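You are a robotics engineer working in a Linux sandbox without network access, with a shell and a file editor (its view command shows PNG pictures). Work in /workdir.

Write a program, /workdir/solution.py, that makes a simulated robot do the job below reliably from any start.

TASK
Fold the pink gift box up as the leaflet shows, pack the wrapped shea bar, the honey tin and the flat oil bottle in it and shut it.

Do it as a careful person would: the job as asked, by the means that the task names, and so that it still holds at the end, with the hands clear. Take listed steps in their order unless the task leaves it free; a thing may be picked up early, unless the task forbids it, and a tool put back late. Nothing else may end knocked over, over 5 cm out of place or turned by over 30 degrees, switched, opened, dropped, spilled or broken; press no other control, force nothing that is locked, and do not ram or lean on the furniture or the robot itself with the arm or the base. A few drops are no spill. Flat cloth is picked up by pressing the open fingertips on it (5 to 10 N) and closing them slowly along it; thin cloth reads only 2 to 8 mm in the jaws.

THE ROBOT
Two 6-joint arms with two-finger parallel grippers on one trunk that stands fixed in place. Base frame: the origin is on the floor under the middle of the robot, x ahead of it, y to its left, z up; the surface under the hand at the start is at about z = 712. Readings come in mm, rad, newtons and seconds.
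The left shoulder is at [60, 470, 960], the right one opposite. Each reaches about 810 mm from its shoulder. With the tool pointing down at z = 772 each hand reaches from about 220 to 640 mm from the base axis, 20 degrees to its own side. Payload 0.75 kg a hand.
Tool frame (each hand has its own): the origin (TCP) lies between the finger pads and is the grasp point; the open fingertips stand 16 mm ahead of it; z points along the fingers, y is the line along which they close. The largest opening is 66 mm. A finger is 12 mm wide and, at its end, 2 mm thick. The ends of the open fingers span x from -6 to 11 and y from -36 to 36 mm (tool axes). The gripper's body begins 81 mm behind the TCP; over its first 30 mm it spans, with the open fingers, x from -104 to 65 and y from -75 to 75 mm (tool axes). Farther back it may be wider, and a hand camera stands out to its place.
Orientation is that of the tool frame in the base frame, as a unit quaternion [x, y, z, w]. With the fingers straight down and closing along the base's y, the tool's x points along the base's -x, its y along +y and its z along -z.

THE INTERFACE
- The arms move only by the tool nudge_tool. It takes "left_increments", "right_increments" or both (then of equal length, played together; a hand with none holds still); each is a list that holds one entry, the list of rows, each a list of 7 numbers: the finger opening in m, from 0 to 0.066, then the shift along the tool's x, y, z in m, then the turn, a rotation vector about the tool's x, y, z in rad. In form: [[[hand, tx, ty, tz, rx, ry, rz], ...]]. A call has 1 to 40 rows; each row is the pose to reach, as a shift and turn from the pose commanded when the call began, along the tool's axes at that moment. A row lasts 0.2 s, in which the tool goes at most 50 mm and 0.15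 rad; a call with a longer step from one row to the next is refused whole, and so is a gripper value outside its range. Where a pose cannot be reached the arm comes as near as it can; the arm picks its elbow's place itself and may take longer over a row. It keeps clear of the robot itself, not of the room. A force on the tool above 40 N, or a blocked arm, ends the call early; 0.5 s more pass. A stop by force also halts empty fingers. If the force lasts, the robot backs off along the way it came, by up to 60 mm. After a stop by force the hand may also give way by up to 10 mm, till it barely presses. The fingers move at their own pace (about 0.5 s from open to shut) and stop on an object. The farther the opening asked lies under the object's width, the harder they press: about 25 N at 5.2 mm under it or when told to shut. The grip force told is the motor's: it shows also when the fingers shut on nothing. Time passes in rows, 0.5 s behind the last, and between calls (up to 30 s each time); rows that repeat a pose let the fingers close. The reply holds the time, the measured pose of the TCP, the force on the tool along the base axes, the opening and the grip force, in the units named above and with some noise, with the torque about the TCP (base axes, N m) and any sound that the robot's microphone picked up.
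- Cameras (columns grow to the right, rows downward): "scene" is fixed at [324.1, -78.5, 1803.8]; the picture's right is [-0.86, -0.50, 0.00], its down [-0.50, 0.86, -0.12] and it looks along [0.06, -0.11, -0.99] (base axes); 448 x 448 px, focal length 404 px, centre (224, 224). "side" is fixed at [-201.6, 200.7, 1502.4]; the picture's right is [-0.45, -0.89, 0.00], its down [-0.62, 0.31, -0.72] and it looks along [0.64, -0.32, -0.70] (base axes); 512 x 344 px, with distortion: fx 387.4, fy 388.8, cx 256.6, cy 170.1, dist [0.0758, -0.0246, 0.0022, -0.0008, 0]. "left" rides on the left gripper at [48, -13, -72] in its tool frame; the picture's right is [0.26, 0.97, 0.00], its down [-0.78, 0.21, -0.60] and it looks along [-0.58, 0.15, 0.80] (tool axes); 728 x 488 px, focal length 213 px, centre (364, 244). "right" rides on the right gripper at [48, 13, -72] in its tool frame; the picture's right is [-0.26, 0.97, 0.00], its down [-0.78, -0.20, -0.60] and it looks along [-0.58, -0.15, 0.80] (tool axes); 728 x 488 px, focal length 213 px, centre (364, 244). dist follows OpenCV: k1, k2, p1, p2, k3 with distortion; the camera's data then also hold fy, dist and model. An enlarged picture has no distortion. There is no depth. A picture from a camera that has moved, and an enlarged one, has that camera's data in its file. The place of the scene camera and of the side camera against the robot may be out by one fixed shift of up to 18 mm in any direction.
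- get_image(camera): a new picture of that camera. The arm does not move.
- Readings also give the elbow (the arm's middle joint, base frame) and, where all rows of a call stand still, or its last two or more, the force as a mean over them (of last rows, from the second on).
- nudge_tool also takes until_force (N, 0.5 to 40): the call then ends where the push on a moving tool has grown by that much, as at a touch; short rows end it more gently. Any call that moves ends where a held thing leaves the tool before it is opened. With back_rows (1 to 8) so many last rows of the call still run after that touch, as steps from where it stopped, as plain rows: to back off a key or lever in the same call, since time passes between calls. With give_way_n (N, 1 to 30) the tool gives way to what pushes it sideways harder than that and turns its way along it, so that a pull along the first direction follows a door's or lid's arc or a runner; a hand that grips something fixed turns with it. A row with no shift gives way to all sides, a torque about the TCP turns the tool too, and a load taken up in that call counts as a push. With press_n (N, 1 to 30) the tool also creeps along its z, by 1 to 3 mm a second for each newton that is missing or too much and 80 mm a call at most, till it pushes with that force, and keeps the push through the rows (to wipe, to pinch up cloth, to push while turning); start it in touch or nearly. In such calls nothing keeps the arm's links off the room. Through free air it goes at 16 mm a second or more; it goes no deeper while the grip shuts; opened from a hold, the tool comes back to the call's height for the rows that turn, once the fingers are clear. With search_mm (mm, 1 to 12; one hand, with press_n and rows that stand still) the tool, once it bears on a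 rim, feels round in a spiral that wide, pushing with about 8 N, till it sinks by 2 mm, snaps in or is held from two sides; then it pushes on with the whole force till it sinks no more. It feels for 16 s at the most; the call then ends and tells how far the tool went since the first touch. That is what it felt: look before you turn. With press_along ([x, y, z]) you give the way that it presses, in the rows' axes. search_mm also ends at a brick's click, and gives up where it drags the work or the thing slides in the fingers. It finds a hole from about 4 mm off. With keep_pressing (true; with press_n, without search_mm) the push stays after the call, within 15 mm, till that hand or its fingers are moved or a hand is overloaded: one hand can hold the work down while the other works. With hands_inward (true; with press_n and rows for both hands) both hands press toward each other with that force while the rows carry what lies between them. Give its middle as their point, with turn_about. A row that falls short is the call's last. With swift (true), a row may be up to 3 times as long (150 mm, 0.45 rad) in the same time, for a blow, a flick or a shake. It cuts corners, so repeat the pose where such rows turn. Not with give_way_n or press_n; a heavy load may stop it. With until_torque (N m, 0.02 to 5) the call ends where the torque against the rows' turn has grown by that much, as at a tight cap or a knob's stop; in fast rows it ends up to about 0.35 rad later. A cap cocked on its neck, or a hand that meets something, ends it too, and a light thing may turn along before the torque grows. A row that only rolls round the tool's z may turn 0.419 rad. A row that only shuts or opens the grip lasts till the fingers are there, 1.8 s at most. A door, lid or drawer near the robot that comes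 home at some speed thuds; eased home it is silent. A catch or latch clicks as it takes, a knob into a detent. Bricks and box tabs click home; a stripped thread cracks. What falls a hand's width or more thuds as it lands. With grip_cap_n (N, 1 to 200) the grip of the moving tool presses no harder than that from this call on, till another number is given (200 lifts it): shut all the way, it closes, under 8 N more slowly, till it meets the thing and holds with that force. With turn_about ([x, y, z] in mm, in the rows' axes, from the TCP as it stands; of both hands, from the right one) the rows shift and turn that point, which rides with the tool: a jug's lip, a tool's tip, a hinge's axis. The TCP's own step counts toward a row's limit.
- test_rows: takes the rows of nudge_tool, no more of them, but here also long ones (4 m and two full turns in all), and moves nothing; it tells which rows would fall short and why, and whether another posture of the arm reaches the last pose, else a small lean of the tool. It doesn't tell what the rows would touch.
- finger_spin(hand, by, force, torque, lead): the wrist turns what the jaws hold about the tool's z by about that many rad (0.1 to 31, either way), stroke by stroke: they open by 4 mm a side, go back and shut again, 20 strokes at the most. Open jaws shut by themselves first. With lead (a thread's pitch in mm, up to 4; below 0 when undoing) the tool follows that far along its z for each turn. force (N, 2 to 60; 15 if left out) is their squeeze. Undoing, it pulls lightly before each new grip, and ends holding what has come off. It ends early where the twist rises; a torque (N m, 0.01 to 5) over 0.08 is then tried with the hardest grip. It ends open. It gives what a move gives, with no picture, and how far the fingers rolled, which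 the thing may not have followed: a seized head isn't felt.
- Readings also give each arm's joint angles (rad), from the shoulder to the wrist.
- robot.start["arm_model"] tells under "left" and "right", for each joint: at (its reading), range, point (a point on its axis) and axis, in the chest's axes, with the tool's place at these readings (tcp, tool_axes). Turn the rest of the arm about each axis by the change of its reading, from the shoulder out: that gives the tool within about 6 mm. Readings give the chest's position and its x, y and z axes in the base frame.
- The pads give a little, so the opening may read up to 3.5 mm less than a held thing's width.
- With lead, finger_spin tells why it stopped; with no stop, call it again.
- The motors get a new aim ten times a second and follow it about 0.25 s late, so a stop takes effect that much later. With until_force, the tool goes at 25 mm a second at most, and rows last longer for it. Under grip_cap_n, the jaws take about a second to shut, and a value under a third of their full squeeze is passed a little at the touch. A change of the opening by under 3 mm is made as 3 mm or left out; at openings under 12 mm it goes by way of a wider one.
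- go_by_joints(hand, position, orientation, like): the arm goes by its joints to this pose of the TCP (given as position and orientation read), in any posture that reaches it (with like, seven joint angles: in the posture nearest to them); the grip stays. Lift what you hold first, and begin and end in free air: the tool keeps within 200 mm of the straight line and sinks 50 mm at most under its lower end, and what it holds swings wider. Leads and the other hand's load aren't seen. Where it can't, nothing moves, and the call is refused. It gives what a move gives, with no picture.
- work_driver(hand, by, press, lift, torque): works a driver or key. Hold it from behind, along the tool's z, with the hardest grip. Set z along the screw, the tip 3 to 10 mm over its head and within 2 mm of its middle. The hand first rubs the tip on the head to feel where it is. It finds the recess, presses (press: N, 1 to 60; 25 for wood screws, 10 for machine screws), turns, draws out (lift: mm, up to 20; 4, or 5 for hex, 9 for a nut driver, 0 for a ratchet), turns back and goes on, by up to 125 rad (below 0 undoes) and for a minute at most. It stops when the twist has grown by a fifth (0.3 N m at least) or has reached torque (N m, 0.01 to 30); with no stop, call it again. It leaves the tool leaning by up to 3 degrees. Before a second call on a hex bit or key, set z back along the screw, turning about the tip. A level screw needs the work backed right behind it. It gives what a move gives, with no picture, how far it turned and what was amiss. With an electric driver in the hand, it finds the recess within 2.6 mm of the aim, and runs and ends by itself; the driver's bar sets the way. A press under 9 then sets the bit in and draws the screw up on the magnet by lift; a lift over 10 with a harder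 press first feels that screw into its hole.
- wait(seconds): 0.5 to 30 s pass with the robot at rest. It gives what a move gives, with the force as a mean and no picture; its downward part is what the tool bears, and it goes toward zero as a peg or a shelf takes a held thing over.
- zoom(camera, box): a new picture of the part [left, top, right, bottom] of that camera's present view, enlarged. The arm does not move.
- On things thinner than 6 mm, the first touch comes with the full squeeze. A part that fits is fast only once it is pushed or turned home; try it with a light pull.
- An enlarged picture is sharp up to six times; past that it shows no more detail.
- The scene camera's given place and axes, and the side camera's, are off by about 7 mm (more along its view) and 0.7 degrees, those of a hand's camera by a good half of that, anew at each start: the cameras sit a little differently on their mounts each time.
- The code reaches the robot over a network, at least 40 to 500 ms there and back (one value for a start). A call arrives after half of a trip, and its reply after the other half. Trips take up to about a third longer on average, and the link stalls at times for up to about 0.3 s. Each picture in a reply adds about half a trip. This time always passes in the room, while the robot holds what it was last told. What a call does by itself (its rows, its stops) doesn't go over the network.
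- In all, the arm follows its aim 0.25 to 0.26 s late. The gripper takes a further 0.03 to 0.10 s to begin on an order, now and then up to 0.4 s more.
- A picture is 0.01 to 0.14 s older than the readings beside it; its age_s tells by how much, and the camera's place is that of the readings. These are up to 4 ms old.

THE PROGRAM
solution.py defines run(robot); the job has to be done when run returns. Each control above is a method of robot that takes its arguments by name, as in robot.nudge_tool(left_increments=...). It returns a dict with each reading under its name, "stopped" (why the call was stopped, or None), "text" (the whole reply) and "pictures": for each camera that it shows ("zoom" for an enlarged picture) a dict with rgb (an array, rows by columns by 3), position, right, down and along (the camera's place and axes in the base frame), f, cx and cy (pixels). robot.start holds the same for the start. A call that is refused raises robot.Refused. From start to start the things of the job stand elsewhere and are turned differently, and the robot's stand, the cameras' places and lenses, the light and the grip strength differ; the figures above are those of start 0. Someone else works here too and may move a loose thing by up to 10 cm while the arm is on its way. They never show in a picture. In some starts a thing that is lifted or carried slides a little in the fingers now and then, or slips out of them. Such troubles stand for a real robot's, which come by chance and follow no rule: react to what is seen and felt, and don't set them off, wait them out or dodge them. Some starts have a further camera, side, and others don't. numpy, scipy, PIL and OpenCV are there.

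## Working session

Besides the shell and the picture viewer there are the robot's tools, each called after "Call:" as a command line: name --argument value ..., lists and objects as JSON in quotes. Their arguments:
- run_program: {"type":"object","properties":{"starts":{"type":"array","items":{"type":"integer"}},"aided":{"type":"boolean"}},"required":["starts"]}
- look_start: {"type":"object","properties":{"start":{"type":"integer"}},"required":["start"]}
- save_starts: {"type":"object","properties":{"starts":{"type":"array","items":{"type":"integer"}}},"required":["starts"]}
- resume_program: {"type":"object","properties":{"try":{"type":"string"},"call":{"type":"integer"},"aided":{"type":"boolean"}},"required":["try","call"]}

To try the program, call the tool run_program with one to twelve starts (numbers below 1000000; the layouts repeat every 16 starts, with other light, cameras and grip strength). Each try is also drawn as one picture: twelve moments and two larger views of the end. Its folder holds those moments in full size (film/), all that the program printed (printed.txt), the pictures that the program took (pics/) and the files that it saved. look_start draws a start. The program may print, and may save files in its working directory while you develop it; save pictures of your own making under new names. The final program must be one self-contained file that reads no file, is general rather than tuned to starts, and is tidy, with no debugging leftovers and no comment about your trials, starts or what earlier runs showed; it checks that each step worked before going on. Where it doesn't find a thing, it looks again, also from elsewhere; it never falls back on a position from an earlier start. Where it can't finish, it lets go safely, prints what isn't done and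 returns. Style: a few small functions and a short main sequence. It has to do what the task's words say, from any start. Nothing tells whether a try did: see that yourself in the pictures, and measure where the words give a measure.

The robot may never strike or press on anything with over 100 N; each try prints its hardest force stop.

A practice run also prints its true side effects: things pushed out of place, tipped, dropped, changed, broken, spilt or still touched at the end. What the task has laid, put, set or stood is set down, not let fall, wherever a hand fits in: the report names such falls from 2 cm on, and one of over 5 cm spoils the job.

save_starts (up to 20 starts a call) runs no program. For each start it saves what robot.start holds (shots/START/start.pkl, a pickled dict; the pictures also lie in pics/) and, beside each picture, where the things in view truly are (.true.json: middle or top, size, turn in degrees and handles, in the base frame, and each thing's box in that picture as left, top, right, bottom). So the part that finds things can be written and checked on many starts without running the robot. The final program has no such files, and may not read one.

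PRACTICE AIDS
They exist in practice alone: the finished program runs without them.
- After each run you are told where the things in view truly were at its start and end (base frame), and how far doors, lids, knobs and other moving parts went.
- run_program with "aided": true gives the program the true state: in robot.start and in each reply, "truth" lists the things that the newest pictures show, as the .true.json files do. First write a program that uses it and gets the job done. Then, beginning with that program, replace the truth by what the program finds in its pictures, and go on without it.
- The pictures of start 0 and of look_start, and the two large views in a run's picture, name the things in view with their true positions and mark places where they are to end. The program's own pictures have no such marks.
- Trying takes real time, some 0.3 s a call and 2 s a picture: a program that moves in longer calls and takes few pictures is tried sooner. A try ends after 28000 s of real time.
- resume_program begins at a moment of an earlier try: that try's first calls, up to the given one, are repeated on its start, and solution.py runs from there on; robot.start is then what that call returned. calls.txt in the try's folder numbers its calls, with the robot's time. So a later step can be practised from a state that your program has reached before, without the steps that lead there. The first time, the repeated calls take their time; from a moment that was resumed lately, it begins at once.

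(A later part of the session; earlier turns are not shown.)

```bash
cd /workdir; ls; ls src dev; wc -l src/*; cat src/a_head.py src/b_arm.py src/c_box.py
```

```text
__pycache__
dev
pics
runs
shots
solution.py
src
start0
dev:
b.sh
cal1.py
cal2.py
cal3.py
conv.py
core.py
fr.py
harness.py
kin.py
l.sh
lay.py
lib0.py
mont.py
more1.py
more2.py
more3.py
off.py
off2.py
pnp.py
tools.py

src:
a_head.py
b_arm.py
c_box.py
d_sight.py
e_items.py
f_rig.py
g_look.py
   96 src/a_head.py
  143 src/b_arm.py
   88 src/c_box.py
  180 src/d_sight.py
   62 src/e_items.py
  142 src/f_rig.py
   86 src/g_look.py
  797 total
from itertools import islice, product

import cv2
import numpy as np
from scipy.ndimage import map_coordinates
from scipy.spatial.transform import Rotation

UP = np.array([0.0, 0.0, 1.0])
TABLE = 712.0
CARD = 3.0
FLIP = np.diag([-1.0, -1.0, 1.0])  # half a turn about the tool's axis
TIP = np.array([3.0, 0.0, 16.0])  # middle of the shut fingertips, tool frame
BODY = np.array([[x, side * y, -81] for x, y in ((-104, 30), (-20, 75), (20, 75), (65, 30)) for side in (-1, 1)])
TRUNK = (180, 840)  # the robot's own body lies behind this x and below this z
JOINTS = [0, 1, 3, 4, 5, 6]
DEAD_BAND = np.radians([0.27, 0.13, 0.19, 0.14, 0.1, 0.33])  # lag of each unloaded joint through friction
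STIFFNESS = 1000 * np.array([70, 265, 210, 78, 55, 10])  # of each joint, N mm per rad
HAND = np.array([(0, y, -96, 24) for y in (-55, -20, 20, 55)] + [(0, y, -50, 22) for y in (-25, 25)]  # as balls
                + [(-45, 0, -105, 30), (-78, 0, -105, 34), (46, 0, -85, 27), (0, 0, -140, 40), (0, 0, -190, 40)])
FINGERS = np.array([(364, 184), (170, 212), (90, 330), (60, 420), (0, 420), (0, 488),  # hidden in a hand's picture
                    (728, 488), (728, 420), (668, 420), (638, 330), (558, 212)])


class Failed(Exception):
    """A step could not be done."""


class Stopped(Failed):
    """A move did not run its course."""


def unit(v):
    v = np.asarray(v, float)
    return v / np.linalg.norm(v)


def along(degrees):
    return np.array([np.cos(np.radians(degrees)), np.sin(np.radians(degrees))])


def azimuth(v):
    return np.degrees(np.arctan2(v[1], v[0]))


def turn(rotvec):
    return cv2.Rodrigues(np.asarray(rotvec, float))[0]


def turn_of(R):
    return Rotation.from_matrix(R).as_rotvec()


def spin(axis, degrees):
    return turn(unit(axis) * np.radians(degrees))


def axes(z, y):
    z = unit(z)
    y = unit(y - z * (z @ y))
    return np.column_stack([np.cross(y, z), y, z])


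def lean(azimuth, tilt, roll=0.0):
    """Tool pointing down with its wrist leaning towards an azimuth; at roll 0 the jaws close across the lean."""
    u = spin(UP, azimuth)[:, 0]
    t = np.radians(tilt)
    return axes(-u * np.sin(t) - UP * np.cos(t), np.cross(u, UP)) @ spin(UP, roll)


def swung(pose, point, axis, degrees, grip=None):
    """A pose turned about a line."""
    R = spin(axis, degrees)
    return point + R @ (pose[0] - point), R @ pose[1], pose[2] if grip is None else grip


def rows_between(a, b, shift, angle):
    """How many steps of at most that shift and angle lead from one pose to another."""
    return int(max(np.linalg.norm(b[0] - a[0]) / shift, np.linalg.norm(turn_of(b[1] @ a[1].T)) / angle)) + 1


def between(a, b, steps):
    """Evenly spaced poses after a, up to b."""
    swing = turn_of(b[1] @ a[1].T)
    return [(a[0] + (b[0] - a[0]) * t, turn(swing * t) @ a[1], b[2]) for t in np.arange(1, steps + 1) / steps]


def through(stages, steps):
    """Evenly spaced rows of numbers that lead through the given ones."""
    return np.vstack([np.linspace(a, b, steps, endpoint=False) for a, b in zip(stages, stages[1:])] + [stages[-1]])


def gap(path, other):
    """The least distance between two hands anywhere on their paths."""
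    a, b = (np.vstack([tip + (HAND[:, :3] - TIP) @ R.T for tip, R, _ in poses]) for poses in (path, other))
    reach = np.tile(HAND[:, 3], len(path))[:, None] + np.tile(HAND[:, 3], len(other))
    return (np.linalg.norm(a[:, None] - b, axis=2) - reach).min()


class Arm:
    """One arm: its kinematics, the error of its readings and the pose it was last told."""

    def __init__(self, name, start):
        model = start["arm_model"][name]
        chest = np.array(start["chest position"], float)
        self.name = name
        self.side = 1 if name == "left" else -1
        self.rest = np.array(model["at"])[JOINTS]
        self.range = np.array(model["range"])[JOINTS] + [0.04, -0.04]
        self.range[[2, 4], 0] = 0.22  # clear of the stretched elbow and of the straight wrist
        self.points = np.array(model["point"])[JOINTS] + chest
        self.axes = np.array([unit(model["axis"][j]) for j in JOINTS])
        self.tcp = np.array(model["tcp"]) + chest
        self.tool = Rotation.from_matrix(np.array(model["tool_axes"]).T).as_matrix()
        self.error = np.zeros(18)  # joint zeros, base shift and turn, camera shift and turn
        self.update(start)
        self.push = np.zeros(3)  # force that the fingertips are to exert
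        self.aim = (None, None, 66.0)
        self.rest_here()

    def update(self, reply):
        self.read = (np.array(reply[self.name + "_position"], float),
                     Rotation.from_quat(reply[self.name + "_orientation"]).as_matrix())
        self.q = np.array(reply[self.name + "_joint angles"])[JOINTS]
        self.width = reply[self.name + "_gripper_width"]
        self.squeeze = reply[self.name + "_gripper_force"]
        self.force = np.array(reply[self.name + "_force"], float)

    def chain(self, q):
        """TCP, tool axes, and a point and the direction of each joint's axis."""
        R, shift, points, directions = np.eye(3), np.zeros(3), [], []
        for point, axis, angle in zip(self.points, self.axes, q - self.rest):
            points.append(R @ point + shift)
            directions.append(R @ axis)
            step = turn(axis * angle)
            shift = shift + R @ (point - step @ point)
            R = R @ step
        return R @ self.tcp + shift, R @ self.tool, np.array(points), np.array(directions)

    def effect(self, q, point):
        """How joint angles and a shift and turn of the arm's base move a point that rides on the tool."""
        _, _, points, directions = self.chain(q)
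        eye = np.eye(3)
        return np.block([[np.cross(directions, point - points).T, eye, np.cross(eye, point - points[1]).T],
                         [directions.T, 0 * eye, eye]])

    def true_chain(self, q):
        p, R, points, directions = self.chain(q + self.error[:6])
        tilt = turn(self.error[9:12])
        return tilt @ (p - points[1]) + points[1] + self.error[6:9], tilt @ R, points, directions

    def corrected(self, read, q):
        """The true TCP and tool axes behind a reading."""
        p, R = self.chain(q)[:2]
        true_p, true_R = self.true_chain(q)[:2]
        return read[0] + true_p - p, true_R @ R.T @ read[1]

    def pose(self):
        """Where the fingertips truly are, and the tool's axes."""
        p, R = self.corrected(self.read, self.q)
        return p + R @ TIP, R

    def solve(self, tip, R, q, bounded=False):
        """Joint angles near q that put the fingertips there, and by how much they miss.

        Bounded, the joints keep inside their ranges, and the tool rather leans than misses its place."""
        low, high = self.range.T if bounded else (-9, 9)
        weight = 30 if bounded else 200
        for _ in range(40):
            q = np.clip(q, low, high)
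            p, now, points, directions = self.true_chain(q)
            p = p + now @ TIP
            miss = np.r_[tip - p, weight * turn_of(R @ now.T)]
            J = np.vstack([np.cross(directions, p - points).T, weight * directions.T])
            J = J * ~((q <= low) & (miss @ J < 0) | (q >= high) & (miss @ J > 0))
            step = np.linalg.solve(J.T @ J + 9 * np.eye(6), J.T @ miss)
            if np.abs(step).max() < 5e-5:
                break
            q = q + step * min(1, 0.4 / np.abs(step).max())
        return np.clip(q, low, high), np.linalg.norm(miss)

    def posture(self, tip, R):
        """Joint angles for a pose, elbow up and with the wrist unwound."""
        away = tip - 216 * R[:, 2] - self.points[1]
        ahead = self.tcp - self.points[1]
        waist = self.rest[0] + np.arctan2(away[1], away[0]) - np.arctan2(ahead[1], ahead[0])
        q = np.array([waist, 0.6, 1.2, 0.0, 1.2, 0.0])
        q[5] = turn_of(self.chain(q)[1].T @ R)[2] * np.sign(self.axes[5] @ self.tool[:, 2])
        q = self.solve(tip, R, q)[0]
        return (q + np.pi) % (2 * np.pi) - np.pi

    def room(self, path):
        """How far, in rad, a path keeps from the ends of the joints' ranges; below zero if it is out of reach."""
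        q, least = self.posture(*path[0][:2]), np.inf
        for tip, R, _ in path:
            q, miss = self.solve(tip, R, q)
            body = tip + (BODY - TIP) @ R.T
            clear = np.maximum(body[:, 0] - TRUNK[0], body[:, 2] - TRUNK[1]).min() / 100
            least = min(least, (q - self.range[:, 0]).min(), (self.range[:, 1] - q).min(), 1 - miss, clear)
        return least

    def best_roll(self, path):
        """Of the two rolls that give the same grip, the path in that one which leaves the joints more room."""
        return max(([(tip, R @ roll, grip) for tip, R, grip in path] for roll in (np.eye(3), FLIP)), key=self.room)

    def trail(self):
        return np.linalg.norm(self.pose()[0] - self.aim[0])

    def sag(self, q):
        """How far each joint gives under the arm's own weight."""
        p, R, points, directions = self.chain(q)
        weights = ((points[2], 9.1, 2), (points[4], 4.9, 3), (p - 90 * R[:, 2] - 2 * R[:, 0], 2.6, 6))
        return sum((np.cross(at - points, -weight * UP) * directions).sum(1) * (np.arange(6) < borne)
                   for at, weight, borne in weights) / STIFFNESS

    def rest_here(self):
        """Guesses from the readings what the motors aim at, as is needed after a stop."""
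        self.told, self.sure = self.chain(self.q - self.sag(self.q))[:2], False
        self.aim_q, self.lag, self.strain = self.q, np.zeros(6), np.zeros(6)
        self.aim = (*self.pose(), self.aim[2])

    def line(self, tip=None, R=None, grip=None, speed=30, start=None):
        """Evenly spaced poses from the present aim (or from start) to a new one."""
        start = start or self.aim
        end = [old if new is None else new for old, new in zip(start, (tip, R, grip))]
        return between(start, end, rows_between(start, end, speed, min(0.11, speed / 100)))

    def commands(self, path):
        """The poses to tell the motors so that the fingertips follow a path in spite of errors and friction."""
        out = []
        for tip, R, grip in path:
            q, miss = self.solve(tip, R, self.aim_q)
            if miss > 1 or (np.minimum(q - self.range[:, 0], self.range[:, 1] - q) < 0).any():
                q = self.solve(tip, R, self.aim_q, bounded=True)[0]
            strain = self.effect(q, tip)[:3, :6].T @ self.push / STIFFNESS
            self.lag = np.clip(self.lag + (q + strain - self.aim_q - self.strain) / np.radians(0.15), -1, 1)
            self.aim_q, self.strain = q, strain
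            sag = self.sag(q)
            out.append((*self.chain(q + strain - sag + self.lag * (DEAD_BAND + 0.56 * np.abs(sag)))[:2], grip))
        return out


def mirrored(half):
    return half + [(-x, y) for x, y in half[::-1]]


def blank():
    """The panels of the flat blank: parent, a point of the crease, the way out from the crease, and outline."""
    panels = {
        "base": (None, None, None, mirrored([(86.5, -71.7), (86.5, 71.6)])),
        "front": ("base", (0, -71.7), (0, -1), mirrored([(87.5, -119.8), (87.5, -71.7)])),
        "top": ("front", (0, -119.8), (0, -1), mirrored([(83.3, -126.7), (83.5, -119.8)])),
        "inner": ("top", (0, -126.7), (0, -1), mirrored(
            [(29.5, -172.5), (31, -175.5), (63.5, -175.5), (65, -172.5), (80.7, -172.5), (83.3, -126.7)])),
        "back": ("base", (0, 71.6), (0, 1), mirrored([(87.5, 71.6), (87.5, 119.5)])),
        "lid": ("back", (0, 119.5), (0, 1), mirrored([(83, 119.5), (83, 252.4)])),
        "flap": ("lid", (0, 252.4), (0, 1), mirrored([(77, 252.4), (66, 294.5)]))}
    for sx in (1, -1):
        def half(outline):
            return [(sx * x, y) for x, y in outline[::sx]]
        panels["side", sx] = ("base", (86.5 * sx, 0), (sx, 0), half([(86.5, -69), (134.8, -69), (134.8, 69), (86.5, 69)]))
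        panels["ear", sx, -1] = (("side", sx), (0, -68), (0, -1), half(
            [(89.5, -128), (122.8, -128), (132.8, -108), (132.8, -68), (89.5, -68)]))
        panels["ear", sx, 1] = (("side", sx), (0, 68), (0, 1), half(
            [(89.5, 68), (132.8, 68), (132.8, 104.5), (122.8, 124.3), (89.5, 124.3)]))
        panels["wing", sx] = ("lid", (82.2 * sx, 0), (sx, 0), half(
            [(82.2, 126.5), (90, 129.5), (97, 134.5), (104, 141.5), (113, 155), (121.5, 170), (121.5, 232), (82.2, 247.5)]))
    return panels


def rim(outline):
    """Points every 4 mm along an outline, with the outward direction at each."""
    rows = []
    for a, b in zip(np.array(outline), np.roll(outline, -1, 0)):
        way, length = unit(b - a), np.linalg.norm(b - a)
        rows += [(*(a + way * s), 0, way[1], -way[0], 0) for s in np.arange(2 + length % 4 / 2, length - 1.9, 4)]
    return np.array(rows)


PANELS = blank()
CREASES = list(PANELS)[1:]
RIMS = {name: rim(panel[3]) for name, panel in PANELS.items()}


class Box:
    """Place and folds of the box; its frame has x to its right, y to its back and its origin under the base's middle."""

    def __init__(self, x, y, yaw, angles=None):
        self.origin, self.yaw, self.R = np.array([x, y, TABLE]), yaw, spin(UP, yaw)
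        self.angles = angles or dict.fromkeys(CREASES, 0.0)

    def at(self, x, y, z=0.0):
        return self.origin + self.R @ [x, y, z]

    def way(self, x, y, z=0.0):
        return self.R @ unit([x, y, z])

    def frames(self):
        """For each panel, the turn and shift that lead from the flat blank to the room, and the creases that carry it."""
        frames = {"base": (self.R, self.at(0, 0, CARD / 2), {})}
        for name in CREASES:
            parent, point, out, _ = PANELS[name]
            R, shift, creases = frames[parent]
            point, axis = np.array([*point, 0]), np.array([out[1], -out[0], 0])
            fold = turn(axis * np.radians(self.angles[name]))
            frames[name] = (R @ fold, shift + R @ (point - fold @ point), {**creases, name: (shift + R @ point, R @ axis)})
        return frames

    def faces(self):
        """The corners of both faces of every panel."""
        return [np.array(PANELS[name][3]) @ R[:, :2].T + shift + side * CARD / 2 * R[:, 2]
                for name, (R, shift, _) in self.frames().items() for side in (-1, 1)]

    def rims(self):
        return np.vstack([RIMS[name][:, :3] @ R.T + shift for name, (R, shift, _) in self.frames().items()])

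    def on_lid(self, wall, lid, r, off, x=0):
        """A point r from the lid's crease and off its outer face, with back wall and lid at these angles."""
        y, z = 48.1 * along(wall) + r * along(wall + lid) + off * along(wall + lid - 90)
        return self.at(x, 71.6 + y, CARD / 2 + z)

    def towards(self, goal, share):
        """The box that share of the way to another place."""
        x, y, _ = self.origin + share * (goal.origin - self.origin)
        return Box(x, y, self.yaw + share * ((goal.yaw - self.yaw + 180) % 360 - 180), self.angles)


WORKPLACE = Box(372, -38, 180)  # here both hands reach what they have to fold
```

```bash
cd /workdir; cat src/d_sight.py src/e_items.py
```

```text
def drawn(outlines, shape):
    """A mask of what the outlines cover."""
    mask = np.zeros(shape, np.uint8)
    for outline in outlines:
        cv2.fillPoly(mask, [np.round((np.clip(outline, -9999, 9999) - 0.5) * 8).astype(np.int32)], 1, shift=3)
    return mask


def sample(image, pixels):
    return map_coordinates(image, [pixels[..., 1] - 0.5, pixels[..., 0] - 0.5], order=1, mode="nearest")


class View:
    """A picture, the place of its camera, and which of its pixels show card (1), table (-1) or neither."""

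    def __init__(self, picture, arm=None):
        self.rgb, self.f, self.centre = picture["rgb"], picture["f"], np.array([picture["cx"], picture["cy"]])
        self.given = np.array(picture["position"], float), np.column_stack([picture[k] for k in ("right", "down", "along")])
        self.arm, self.reading = arm, arm and (arm.read, arm.q)
        logs = np.log(cv2.GaussianBlur(self.rgb.astype(np.float32), (0, 0), 0.7) + 8)
        red, blue = logs[..., 0] - logs[..., 1], logs[..., 2] - logs[..., 1]
        self.light, self.pink = logs[..., 0], np.minimum(red + blue, 1.3 * red)
        self.free = 1 - drawn([FINGERS] if arm else [], red.shape)
        card = (self.pink > 0.14) & (self.light > np.log(70))
        table = (self.pink < 0.1) & (blue < 0) & (self.light > np.log(100)) & (self.rgb[..., 1] < 250)
        self.evidence = (card.astype(np.float32) - table) * self.free
        self.place(np.zeros(6))

    def place(self, slack):
        """Puts the camera where the arm's calibration and a further small shift and turn say it is."""
        self.position, self.axes = self.given
        if self.arm:
            (p, R), (true_p, self.tool) = self.reading[0], self.arm.corrected(*self.reading)
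            self.position = true_p + self.tool @ ((self.position - p) @ R + self.arm.error[12:15])
            self.axes = self.tool @ turn(self.arm.error[15:]) @ R.T @ self.axes
        self.position, self.axes = self.position + slack[:3], turn(slack[3:]) @ self.axes

    def project(self, points):
        ahead = (points - self.position) @ self.axes
        return self.centre + self.f * ahead[..., :2] / np.maximum(ahead[..., 2:], 5)

    def plan(self, image, middle, half, step, height):
        """An image as seen from straight above on a level plane; columns run along x and rows along y."""
        grid = np.arange(-half, half + step / 2, step)
        points = np.stack(np.broadcast_arrays(middle[0] + grid, middle[1] + grid[:, None], height), -1)
        pixels = (self.project(points) - 0.5).astype(np.float32)
        return cv2.remap(image, pixels[..., 0], pixels[..., 1], cv2.INTER_LINEAR)

    def shadow(self, box):
        return drawn([self.project(face) for face in box.faces()], self.pink.shape)

    def edges(self, pixels, normals, reach):
        """How far along each normal the card ends, and whether such an end was found."""
        steps = np.arange(-reach - 3, reach + 3.1, 0.5)
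        lines = pixels[:, None] + steps[:, None] * normals[:, None]
        pink, light, free = (sample(image, lines) for image in (self.pink, self.light, self.free))
        ends = (pink[:, :-12] > 0.14) & (pink[:, 12:] < 0.14) & (light[:, 12:] > light[:, :-12] - 0.6)
        slope = pink[:, 4:-8] - pink[:, 8:-4]
        merit = slope * ends * free[:, 12:] * free[:, :-12] / (1 + (steps[6:-6] / reach) ** 2 / 2)
        rows, best = np.arange(len(pixels)), np.clip(merit.argmax(1), 1, merit.shape[1] - 2)
        a, b, c = (slope[rows, best + k] for k in (-1, 0, 1))
        nudge = np.clip(0.25 * (a - c) / np.minimum(a - 2 * b + c, -1e-6), -0.5, 0.5)
        return steps[best + 6] + nudge, (merit[rows, best] > 0.05) & (best == merit.argmax(1))


class Tracker:
    """A Kalman filter over both arms' errors, the slack of the present camera, and the box's place and folds."""

    SLACK, PLACE, FOLDS = slice(36, 42), slice(42, 45), slice(45, None)

    def __init__(self, arms):
        self.state = np.zeros(45 + len(CREASES))
        self.parts = {arm: slice(18 * i, 18 * i + 18) for i, arm in enumerate(arms)}
        for arm, part in self.parts.items():
            arm.error = self.state[part]
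        arm_doubt = np.r_[np.radians([1, 1, 1, 2, 2, 2]), [4] * 3, [0.005] * 3, [4] * 3, [0.007] * 3]
        self.cov = np.diag(np.r_[arm_doubt, arm_doubt, [1] * 9, [0.3] * len(CREASES)] ** 2)

    @property
    def box(self):
        return Box(*self.state[self.PLACE], dict(zip(CREASES, self.state[self.FOLDS])))

    def index(self, part):
        return np.arange(len(self.state))[45 + CREASES.index(part) if part in CREASES else part]

    def assume(self, part, value, doubt=4):
        """Replaces what is known about a crease or another part of the state."""
        index = np.atleast_1d(self.index(part))
        self.cov[index], self.cov[:, index] = 0, 0
        self.state[index], self.cov[index, index] = value, np.square(doubt)

    def search(self, view, yaws):
        """Finds the box anywhere on the table, at one of these turns."""
        middle, box, found = np.array([380, -60]), self.box, []
        seen = view.plan(view.evidence, middle, 600, 3, TABLE)
        for yaw in yaws:
            faces = [(view.position + (face - view.position) * (TABLE - view.position[2]) / (face[:, 2:] - view.position[2]))
                     for face in Box(*box.origin[:2], yaw, box.angles).faces()]
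            shape = drawn([(face - box.origin)[:, :2] / 3 + 110.5 for face in faces], (221, 221))
            _, score, _, at = cv2.minMaxLoc(cv2.matchTemplate(seen, shape.astype(np.float32), cv2.TM_CCORR))
            found.append((score, *(middle - 270 + 3 * np.array(at)), yaw))
        self.assume(self.PLACE, max(found)[1:], [20, 20, 4])

    def scan(self, view, name, expected):
        """Finds roughly how far one crease is folded."""
        box, angles, scores = self.box, np.arange(0, 115, 3.0), []
        for box.angles[name] in angles:
            scores.append(cv2.sumElems(view.evidence * view.shadow(box))[0])
        return angles[np.argmax(scores - abs(angles - expected))]

    def outline(self, view):
        """Pixels of the box's outline, the outward normal at each, and how the state moves them along it."""
        box, rows = self.box, []
        covered = view.shadow(box)
        for name, (R, shift, creases) in box.frames().items():
            points = RIMS[name][:, :3] @ R.T + shift + np.sign((view.position - shift) @ R[:, 2]) * CARD / 2 * R[:, 2]
            out = RIMS[name][:, 3:] @ R.T
            across = np.cross(np.cross(out, R[:, 2]), points - view.position)
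            across *= np.sign((across * out).sum(1, keepdims=True)) / np.linalg.norm(across @ view.axes[:, :2], axis=1)[:, None]
            depth = (points - view.position) @ view.axes[:, 2]
            pull = across * view.f / np.maximum(depth, 5)[:, None]
            J = np.zeros((len(points), len(self.state)))
            J[:, self.SLACK] = -np.c_[pull, np.cross(points - view.position, pull)]
            J[:, self.PLACE] = np.c_[pull[:, :2], np.radians(np.cross(points - box.origin, pull)[:, 2])]
            for crease, (point, axis) in creases.items():
                J[:, self.index(crease)] = np.radians(np.cross(points - point, pull) @ axis)
            rows.append((view.project(points), across @ view.axes[:, :2], J, np.linalg.norm(pull, axis=1), depth))
        pixels, normals, J, scale, depth = map(np.concatenate, zip(*rows))
        if view.arm:
            J[:, self.parts[view.arm]] = J[:, self.SLACK] @ np.c_[
                view.arm.effect(view.reading[1], view.position), np.kron(np.eye(2), view.tool)]
        keep = (depth > 30) & (pixels > 4).all(1) & (pixels < np.array(covered.shape[::-1]) - 4).all(1)
        keep &= sample(view.free, pixels) > 0
        for beyond in (2 + 2.5 * scale, 4 + 4 * scale):
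            keep &= sample(covered, pixels + beyond[:, None] * normals) == 0
        return pixels[keep], normals[keep], J[keep], scale[keep]

    def fit(self, view, loose=()):
        """Fits the state to the card's edges; keeps the result and returns True if the picture bears it out."""
        self.assume(self.SLACK, 0, np.repeat([0.5, 0.002] if view.arm else [10, 0.012], 3))
        prior, known = self.state.copy(), np.linalg.inv(self.cov)
        for reach in (30, 20, 20, 12, 9, 8, 5, 4, 3, 3):
            view.place(self.state[self.SLACK])
            for name in loose if reach == 9 else ():
                self.state[self.index(name)] = self.scan(view, name, prior[self.index(name)])
            pixels, normals, J, scale = self.outline(view)
            misses, found = view.edges(pixels, normals, reach)
            weights = found / (1 + (5 * misses / reach) ** 2) / (max(reach / 4, 1) ** 2 + scale ** 2)
            information = known + J.T @ (J * weights[:, None])
            self.state += np.linalg.solve(information, J.T @ (weights * misses) + known @ (prior - self.state))
        covered = view.shadow(self.box)
        inside = view.evidence[covered > 0]
        around = view.evidence[cv2.dilate(covered, np.ones((17, 17))) > cv2.dilate(covered, np.ones((5, 5)))]
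        surprise = (self.state - prior) @ known @ (self.state - prior)
        self.quality = ((found & (abs(misses) < 1.5)).sum(), len(found), (inside < 0).sum() / max(1, (inside > 0).sum()), (around > 0).sum() / max(1, around.size), surprise)
        if self.quality[0] > 40 and self.quality[2] < 0.25 and self.quality[3] < 0.2 and surprise < 60:
            self.cov = np.linalg.inv(information)
            return True
        self.state[:] = prior
        view.place(np.zeros(6))
        return False

    def loosen(self, loose):
        """Allows for what the hands may have done to the box since it was last seen."""
        self.assume(self.PLACE, self.state[self.PLACE], [12, 12, 4])
        for name, angle in self.box.angles.items():
            self.assume(name, angle, 30 if name in loose else 1 if abs(angle) < 5 else 4)

    def update(self, view, loose=()):
        """Fits the box where it was, or else wherever the picture shows it."""
        if self.fit(view, loose):
            return True
        place = self.state[self.PLACE].copy()
        self.search(view, place[2] + np.arange(-48, 49, 4))
        if self.fit(view, loose):
            return True
        self.assume(self.PLACE, place, [12, 12, 4])
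        return False


def oblong(left, right, low, high):
    return np.array([(left, low), (right, low), (right, high), (left, high)], float)


def disc(radius):
    return radius * np.array([along(a) for a in range(0, 360, 10)])


def tones(rgb):
    """Brightness and yellowness, in a form that the strength of the light only shifts."""
    logs = np.log(np.float32(rgb) + 20)
    return np.dstack([logs[..., 1], logs[..., 1] - logs[..., 2]])


class Item:
    """A thing to pack: how its top looks (x runs across the grip), its slot in the box, and where it was last seen."""

    def __init__(self, name, slot, symmetry, outline, *patches):
        self.name, self.slot, self.symmetry, self.outline, self.patches = name, slot, symmetry, outline, patches
        self.width, self.place, self.yaw = np.ptp(outline[:, 0]), None, 0.0

    def likeness(self, yaw, step):
        half = int((np.linalg.norm(self.outline, axis=1).max() + 2) / step)
        rgb = np.full((6 * half + 3, 6 * half + 3, 3), (150, 133, 108), np.float32)
        for outline, colour in self.patches:
            rgb[drawn([(outline @ spin(UP, yaw)[:2, :2].T / step + half + 0.5) * 3], rgb.shape[:2]) > 0] = colour
        return cv2.GaussianBlur(tones(cv2.resize(rgb, (2 * half + 1,) * 2, interpolation=cv2.INTER_AREA)), (0, 0), 1 / step)

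    def match(self, view, middle, half, step, yaws):
        """The best likeness in a square of the table: its score, place and turn."""
        seen = tones(view.plan(view.rgb, middle, half, step, TABLE + 21))
        seen, found = cv2.GaussianBlur(seen, (0, 0), 1 / step), []
        for yaw in yaws:
            likeness = self.likeness(yaw, step)
            _, score, _, at = cv2.minMaxLoc(cv2.matchTemplate(seen, likeness, cv2.TM_CCOEFF_NORMED))
            found.append((score, *(middle[:2] - half + step * (np.array(at) + len(likeness) // 2)), yaw))
        score, x, y, yaw = max(found)
        return score, np.array([x, y]), yaw

    def find(self, view, middle, half, rivals):
        """Looks for the thing around a point; notes where it lies if nothing else fits better there."""
        _, place, yaw = self.match(view, middle, half, 2, range(0, self.symmetry, 10))
        self.score, place, yaw = self.match(view, place, 48, 0.75, yaw + np.arange(-8, 9, 2)[:self.symmetry])
        found = self.score > 0.52 and all(
            rival.match(view, place, 46, 2, range(0, rival.symmetry, 10))[0] < self.score for rival in rivals if rival is not self)
        self.place, self.yaw = (place, yaw) if found else (None, 0.0)
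        return found

    def footprint(self):
        return self.outline @ spin(UP, self.yaw)[:2, :2].T + self.place


def gifts():
    bar, tin, bottle, ink = oblong(-20, 20, -31, 31), disc(25.5), oblong(-18, 18, -35, 35), (165, 150, 110)
    return [
        Item("honey tin", (0, -30), 1, tin, (tin, (175, 170, 165)), (disc(22.5), (220, 190, 105)), (disc(13), (200, 170, 95))),
        Item("flat oil bottle", (-43, 20), 360, bottle, (oblong(-17.5, 17.5, -35, 20), (70, 100, 50)),
             (oblong(-14, 14, -26, 11), (205, 200, 175)), (oblong(-8, 8, 21, 35), (195, 145, 50))),
        Item("wrapped shea bar", (41, 23), 180, bar, (bar, (215, 200, 155)), (oblong(-2.5, 2.5, -26, 26), ink),
             (oblong(7, 11, -15, 15), ink), (oblong(-11, -7, -15, 15), ink))]
```

```bash
cd /workdir; cat src/f_rig.py src/g_look.py
```

```text
class Rig:
    """Both arms, the cameras, and what is known about the box and the things to pack."""

    def __init__(self, robot):
        self.robot = robot
        self.left, self.right = self.arms = Arm("left", robot.start), Arm("right", robot.start)
        self.scene = View(robot.start["pictures"]["scene"])
        self.tracker, self.items, self.clicks = Tracker(self.arms), gifts(), 0

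    @property
    def box(self):
        return self.tracker.box

    def other(self, arm):
        return self.right if arm is self.left else self.left

    def call(self, tool, **arguments):
        reply = getattr(self.robot, tool)(**arguments)
        self.clicks += reply["text"].count("click")
        if "left_position" in reply:
            for arm in self.arms:
                arm.update(reply)
        return reply

    def play(self, paths, **options):
        """Runs the arms along their paths together."""
        count = max(len(path) for path in paths.values())
        plans = {arm: arm.commands(path + path[-1:] * (count - len(path))) for arm, path in paths.items()}
        rows = {arm: [arm.told] for arm in paths}
        for step in range(count):
            parts = max(rows_between(rows[arm][-1], plans[arm][step], 48, 0.145) for arm in paths)
            for arm in paths:
                rows[arm] += between(rows[arm][-1], plans[arm][step], parts)
        for first in range(1, max(map(len, rows.values())), 40):
            for arm in paths:
                p0, R0 = arm.told[:2]
                options[arm.name + "_increments"] = [[
                    [float(np.clip(grip, 0, 66)) / 1000, *((p - p0) @ R0 / 1000).tolist(), *turn_of(R0.T @ R).tolist()]
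                    for p, R, grip in rows[arm][first:first + 40]]]
            reply = self.call("nudge_tool", **options)
            for arm in paths:
                arm.told, arm.aim = rows[arm][:first + 40][-1], paths[arm][-1]
                if f"{arm.name} hand out of reach" in reply["text"]:
                    arm.rest_here()
            if reply["stopped"]:
                for arm in self.arms:
                    arm.rest_here()
                    arm.push = 0 * UP
                raise Stopped(reply["stopped"])

    def move(self, arm, tip=None, R=None, grip=None, speed=30, hold=0, **options):
        path = arm.line(tip, R, grip, speed)
        self.play({arm: path + path[-1:] * hold}, **options)

    def resync(self, arm):
        """Gives the motors a known aim again, in free air."""
        if arm.room([arm.aim]) > 0.1:
            p, R = arm.told[:2]
            self.call("go_by_joints", hand=arm.name, position=p.tolist(), like=np.insert(arm.q, 2, 0).tolist(),
                      orientation=Rotation.from_matrix(R).as_quat().tolist())
            arm.sure = True

    def travel(self, arm, tip, R, grip=None, over=None):
        """Goes up, across above the box while the wrist turns the way its joints allow, and down to a pose."""
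        over = over or max(self.box.rims()[:, 2].max() + 40, TABLE + 70)
        start, end = np.r_[arm.aim[0][:2], max(over, arm.aim[0][2])], np.r_[tip[:2], max(over, tip[2])]
        grip = arm.aim[2] if grip is None else grip
        path = arm.line(start)
        q0, q1 = arm.solve(start, arm.aim[1], arm.aim_q, bounded=True)[0], arm.posture(end, R)
        steps = int(max(np.linalg.norm(end - start) / 35, np.abs(q1 - q0).max() / 0.12)) + 1
        for t in np.arange(1, steps + 1) / steps:
            p, M = arm.true_chain(q0 + (q1 - q0) * t)[:2]
            p = p + M @ TIP
            path.append((np.r_[p[:2], max(p[2], min(start[2], end[2]))], M, grip))
        if not arm.sure:
            self.play({arm: path})
            self.resync(arm)
            path = [arm.aim]
        self.play({arm: path + arm.line(tip, R, start=path[-1], speed=20)})

    def follow(self, arm, path, most=25):
        """Follows a path against a springy load, pushing the harder the farther the fingertips trail."""
        for first in range(0, len(path), 2):
            self.play({arm: path[first:first + 2]})
            J = arm.effect(arm.q, arm.aim[0])[:3, :6]
            arm.push = arm.push + 0.8 * np.linalg.solve(J / STIFFNESS @ J.T + 0.3 * np.eye(3), arm.aim[0] - arm.pose()[0])
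            arm.push = arm.push * min(1, most / max(np.linalg.norm(arm.push), 1))

    def guarded(self, arm, path, rows=3):
        """Follows a path and stops if something holds the hand back."""
        for first in range(0, len(path), rows):
            self.play({arm: path[first:first + rows]})
            if arm.trail() > 14:
                raise Stopped(f"the {arm.name} hand was held back")

    def touch(self, arm, tip, R, grip):
        """Lowers the hand onto what lies at that pose; returns the shift to where it was met."""
        self.move(arm, tip + 7 * UP, R, grip, speed=15)
        arm.push = -3 * UP
        self.move(arm, tip, speed=4, hold=1)
        return (arm.pose()[0] - tip) * UP

    def press(self, arm, tip, R, grip, force):
        self.travel(arm, tip + 25 * UP, R, grip)
        rise = self.touch(arm, tip, R, grip)
        arm.push = -force * UP
        self.move(arm, tip + rise, hold=1)

    def withdraw(self, arm, grip=None):
        """Eases off, opens as far as told and draws the fingers back along themselves."""
        arm.push = 0 * UP
        self.move(arm, grip=grip, hold=0 if grip is None else 2)
        self.move(arm, arm.aim[0] - 28 * arm.aim[1][:, 2], speed=12)

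    def park(self, *arms):
        for arm in arms:
            tip = np.array([260, 400 * arm.side, 1000])
            if np.linalg.norm(arm.aim[0] - tip) > 40:
                if arm.push.any():
                    self.withdraw(arm)
                self.travel(arm, tip, lean(90 * arm.side, 0, 90 * arm.side))

    def let_go(self):
        """Frees both hands from whatever they touch and takes them away."""
        for arm in self.arms:
            arm.rest_here()
            self.withdraw(arm, min(66, arm.width + 14))
        self.park(*self.arms)

    def picture(self, arm):
        return View(self.call("get_image", camera=arm.name)["pictures"][arm.name], arm)

    def overview(self, x, y, half):
        """An enlarged picture of a part of the table from the scene camera, with the hands out of its way."""
        self.park(*self.arms)
        size = self.scene.rgb.shape[0]
        half = min(half * self.scene.f / (self.scene.position[2] - TABLE), size / 2)
        corner = np.clip(self.scene.project(np.array([x, y, TABLE])) - half, 0, size - 2 * half)
        reply = self.call("zoom", camera="scene", box=[int(edge) for edge in (*corner, *(corner + 2 * half))])
        return View(reply["pictures"]["zoom"])


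def outlook(arm, target, far, swing, tilt, roll):
    """The pose from which a hand's camera sees a target from that far, above its fingers."""
    R = lean(azimuth(arm.points[1] - target) + swing, tilt, roll)
    return target + R @ (TIP - far * unit([-0.08, 0, 1]) - [48, -13 * arm.side, -72]), R, 0


def in_sight(arm, pose, points):
    """The share of the points that a hand's camera shows above its fingers."""
    x, y, z = ((points - pose[0]) @ pose[1] + TIP - [48, -13 * arm.side, -72]).T
    rise = (0.97 * x - 0.26 * arm.side * y) / np.maximum(z, 1)
    return np.mean((-0.38 < rise) & (rise < 0.2) & (abs(y) < 1.2 * z))


def outlooks(rig, arm, wanted, around):
    """Poses within reach that show the wanted points and many of those around, the best first."""
    target = 0.7 * wanted.mean(0) + 0.3 * around.mean(0)
    poses = [outlook(arm, target, 370, swing, tilt, roll)
             for swing in (0, -35, 35) for tilt in (10, 20, 30, 40) for roll in range(0, 360, 45)]
    poses.sort(key=lambda pose: -(2 * in_sight(arm, pose, wanted) + in_sight(arm, pose, around) - 0.8 * pose[1][2, 2]
                                  - 0.1 * np.linalg.norm(turn_of(pose[1].T @ arm.aim[1]))))
    return (pose for pose in poses if gap([pose], [rig.other(arm).aim]) > 50 and arm.room([pose]) > 0.1)


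def find_box(rig):
    """Searches the whole table for the box, with the scene camera and, failing that, with the hands' cameras."""
    for arm in (None, rig.right, rig.left):
        if arm:
            rig.park(rig.other(arm))
            rig.travel(arm, *outlook(arm, np.array([380, 100 * arm.side - 100, TABLE]), 450, 0, 25, 90 * arm.side))
        view = rig.picture(arm) if arm else rig.overview(400, -120, 420)
        rig.tracker.search(view, range(0, 360, 4))
        if rig.tracker.fit(view):
            return
    raise Failed("the box is not to be seen")


def look(rig, arm, *loose):
    """Measures anew where the box lies and how far the named creases stand; returns the box."""
    for _ in range(2):
        box = rig.box
        faces = dict(zip(box.frames(), box.faces()[::2]))
        poses = outlooks(rig, arm, np.vstack([faces[name] for name in loose or ["base"]]), box.rims()[::8])
        for pose in islice(poses, 0, 12, 4):
            rig.travel(arm, *pose)
            rig.tracker.loosen(loose)
            if rig.tracker.update(rig.picture(arm), loose):
                return rig.box
        find_box(rig)
    raise Failed("the box's edges are not to be made out")


def calibrate(rig):
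    """Finds the flat blank, and learns from views of it how far each arm's readings are off."""
    find_box(rig)
    for arm in rig.arms:
        seen = 0
        for far, swing, tilt, roll in ((380, 0, 20, 90), (300, 35, 35, 180), (300, -35, 35, 270), (330, 0, 25, 0),
                                       (260, -20, 15, 225), (260, 20, 15, 45), (340, 0, 30, 315), (340, 0, 25, 135)):
            target = rig.box.at(0, 60) + [0, 60 * arm.side, 0]
            poses = [outlook(arm, target, far, swing, tilt + more, roll) for more in (0, 10, 20)]
            poses = [pose for pose in poses if arm.room([pose]) > 0.1]
            if poses and seen < 6:
                rig.travel(arm, *poses[0])
                seen += rig.tracker.update(rig.picture(arm))
        if seen < 3:
            raise Failed(f"the {arm.name} camera does not show the blank")
        rig.park(arm)


def find_items(rig, items):
    """Finds the things from above, and those that don't show there with the left hand's camera."""
    view = rig.overview(440, 10, 340)
    rig.tracker.loosen(())
    rig.tracker.update(view)
    missing = [item for item in items if not item.find(view, np.array([450, 10]), 320, rig.items)]
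    for spot in ((380, 130), (380, -20), (550, 130), (530, -20), (400, -170)):
        if missing:
            target = np.array([*spot, TABLE])
            rig.travel(rig.left, *next(outlooks(rig, rig.left, target[None], target[None])))
            view = rig.picture(rig.left)
            missing = [item for item in missing if not item.find(view, target, 170, rig.items)]
    if missing:
        raise Failed(f"the {missing[0].name} is not to be seen")
    return view
```

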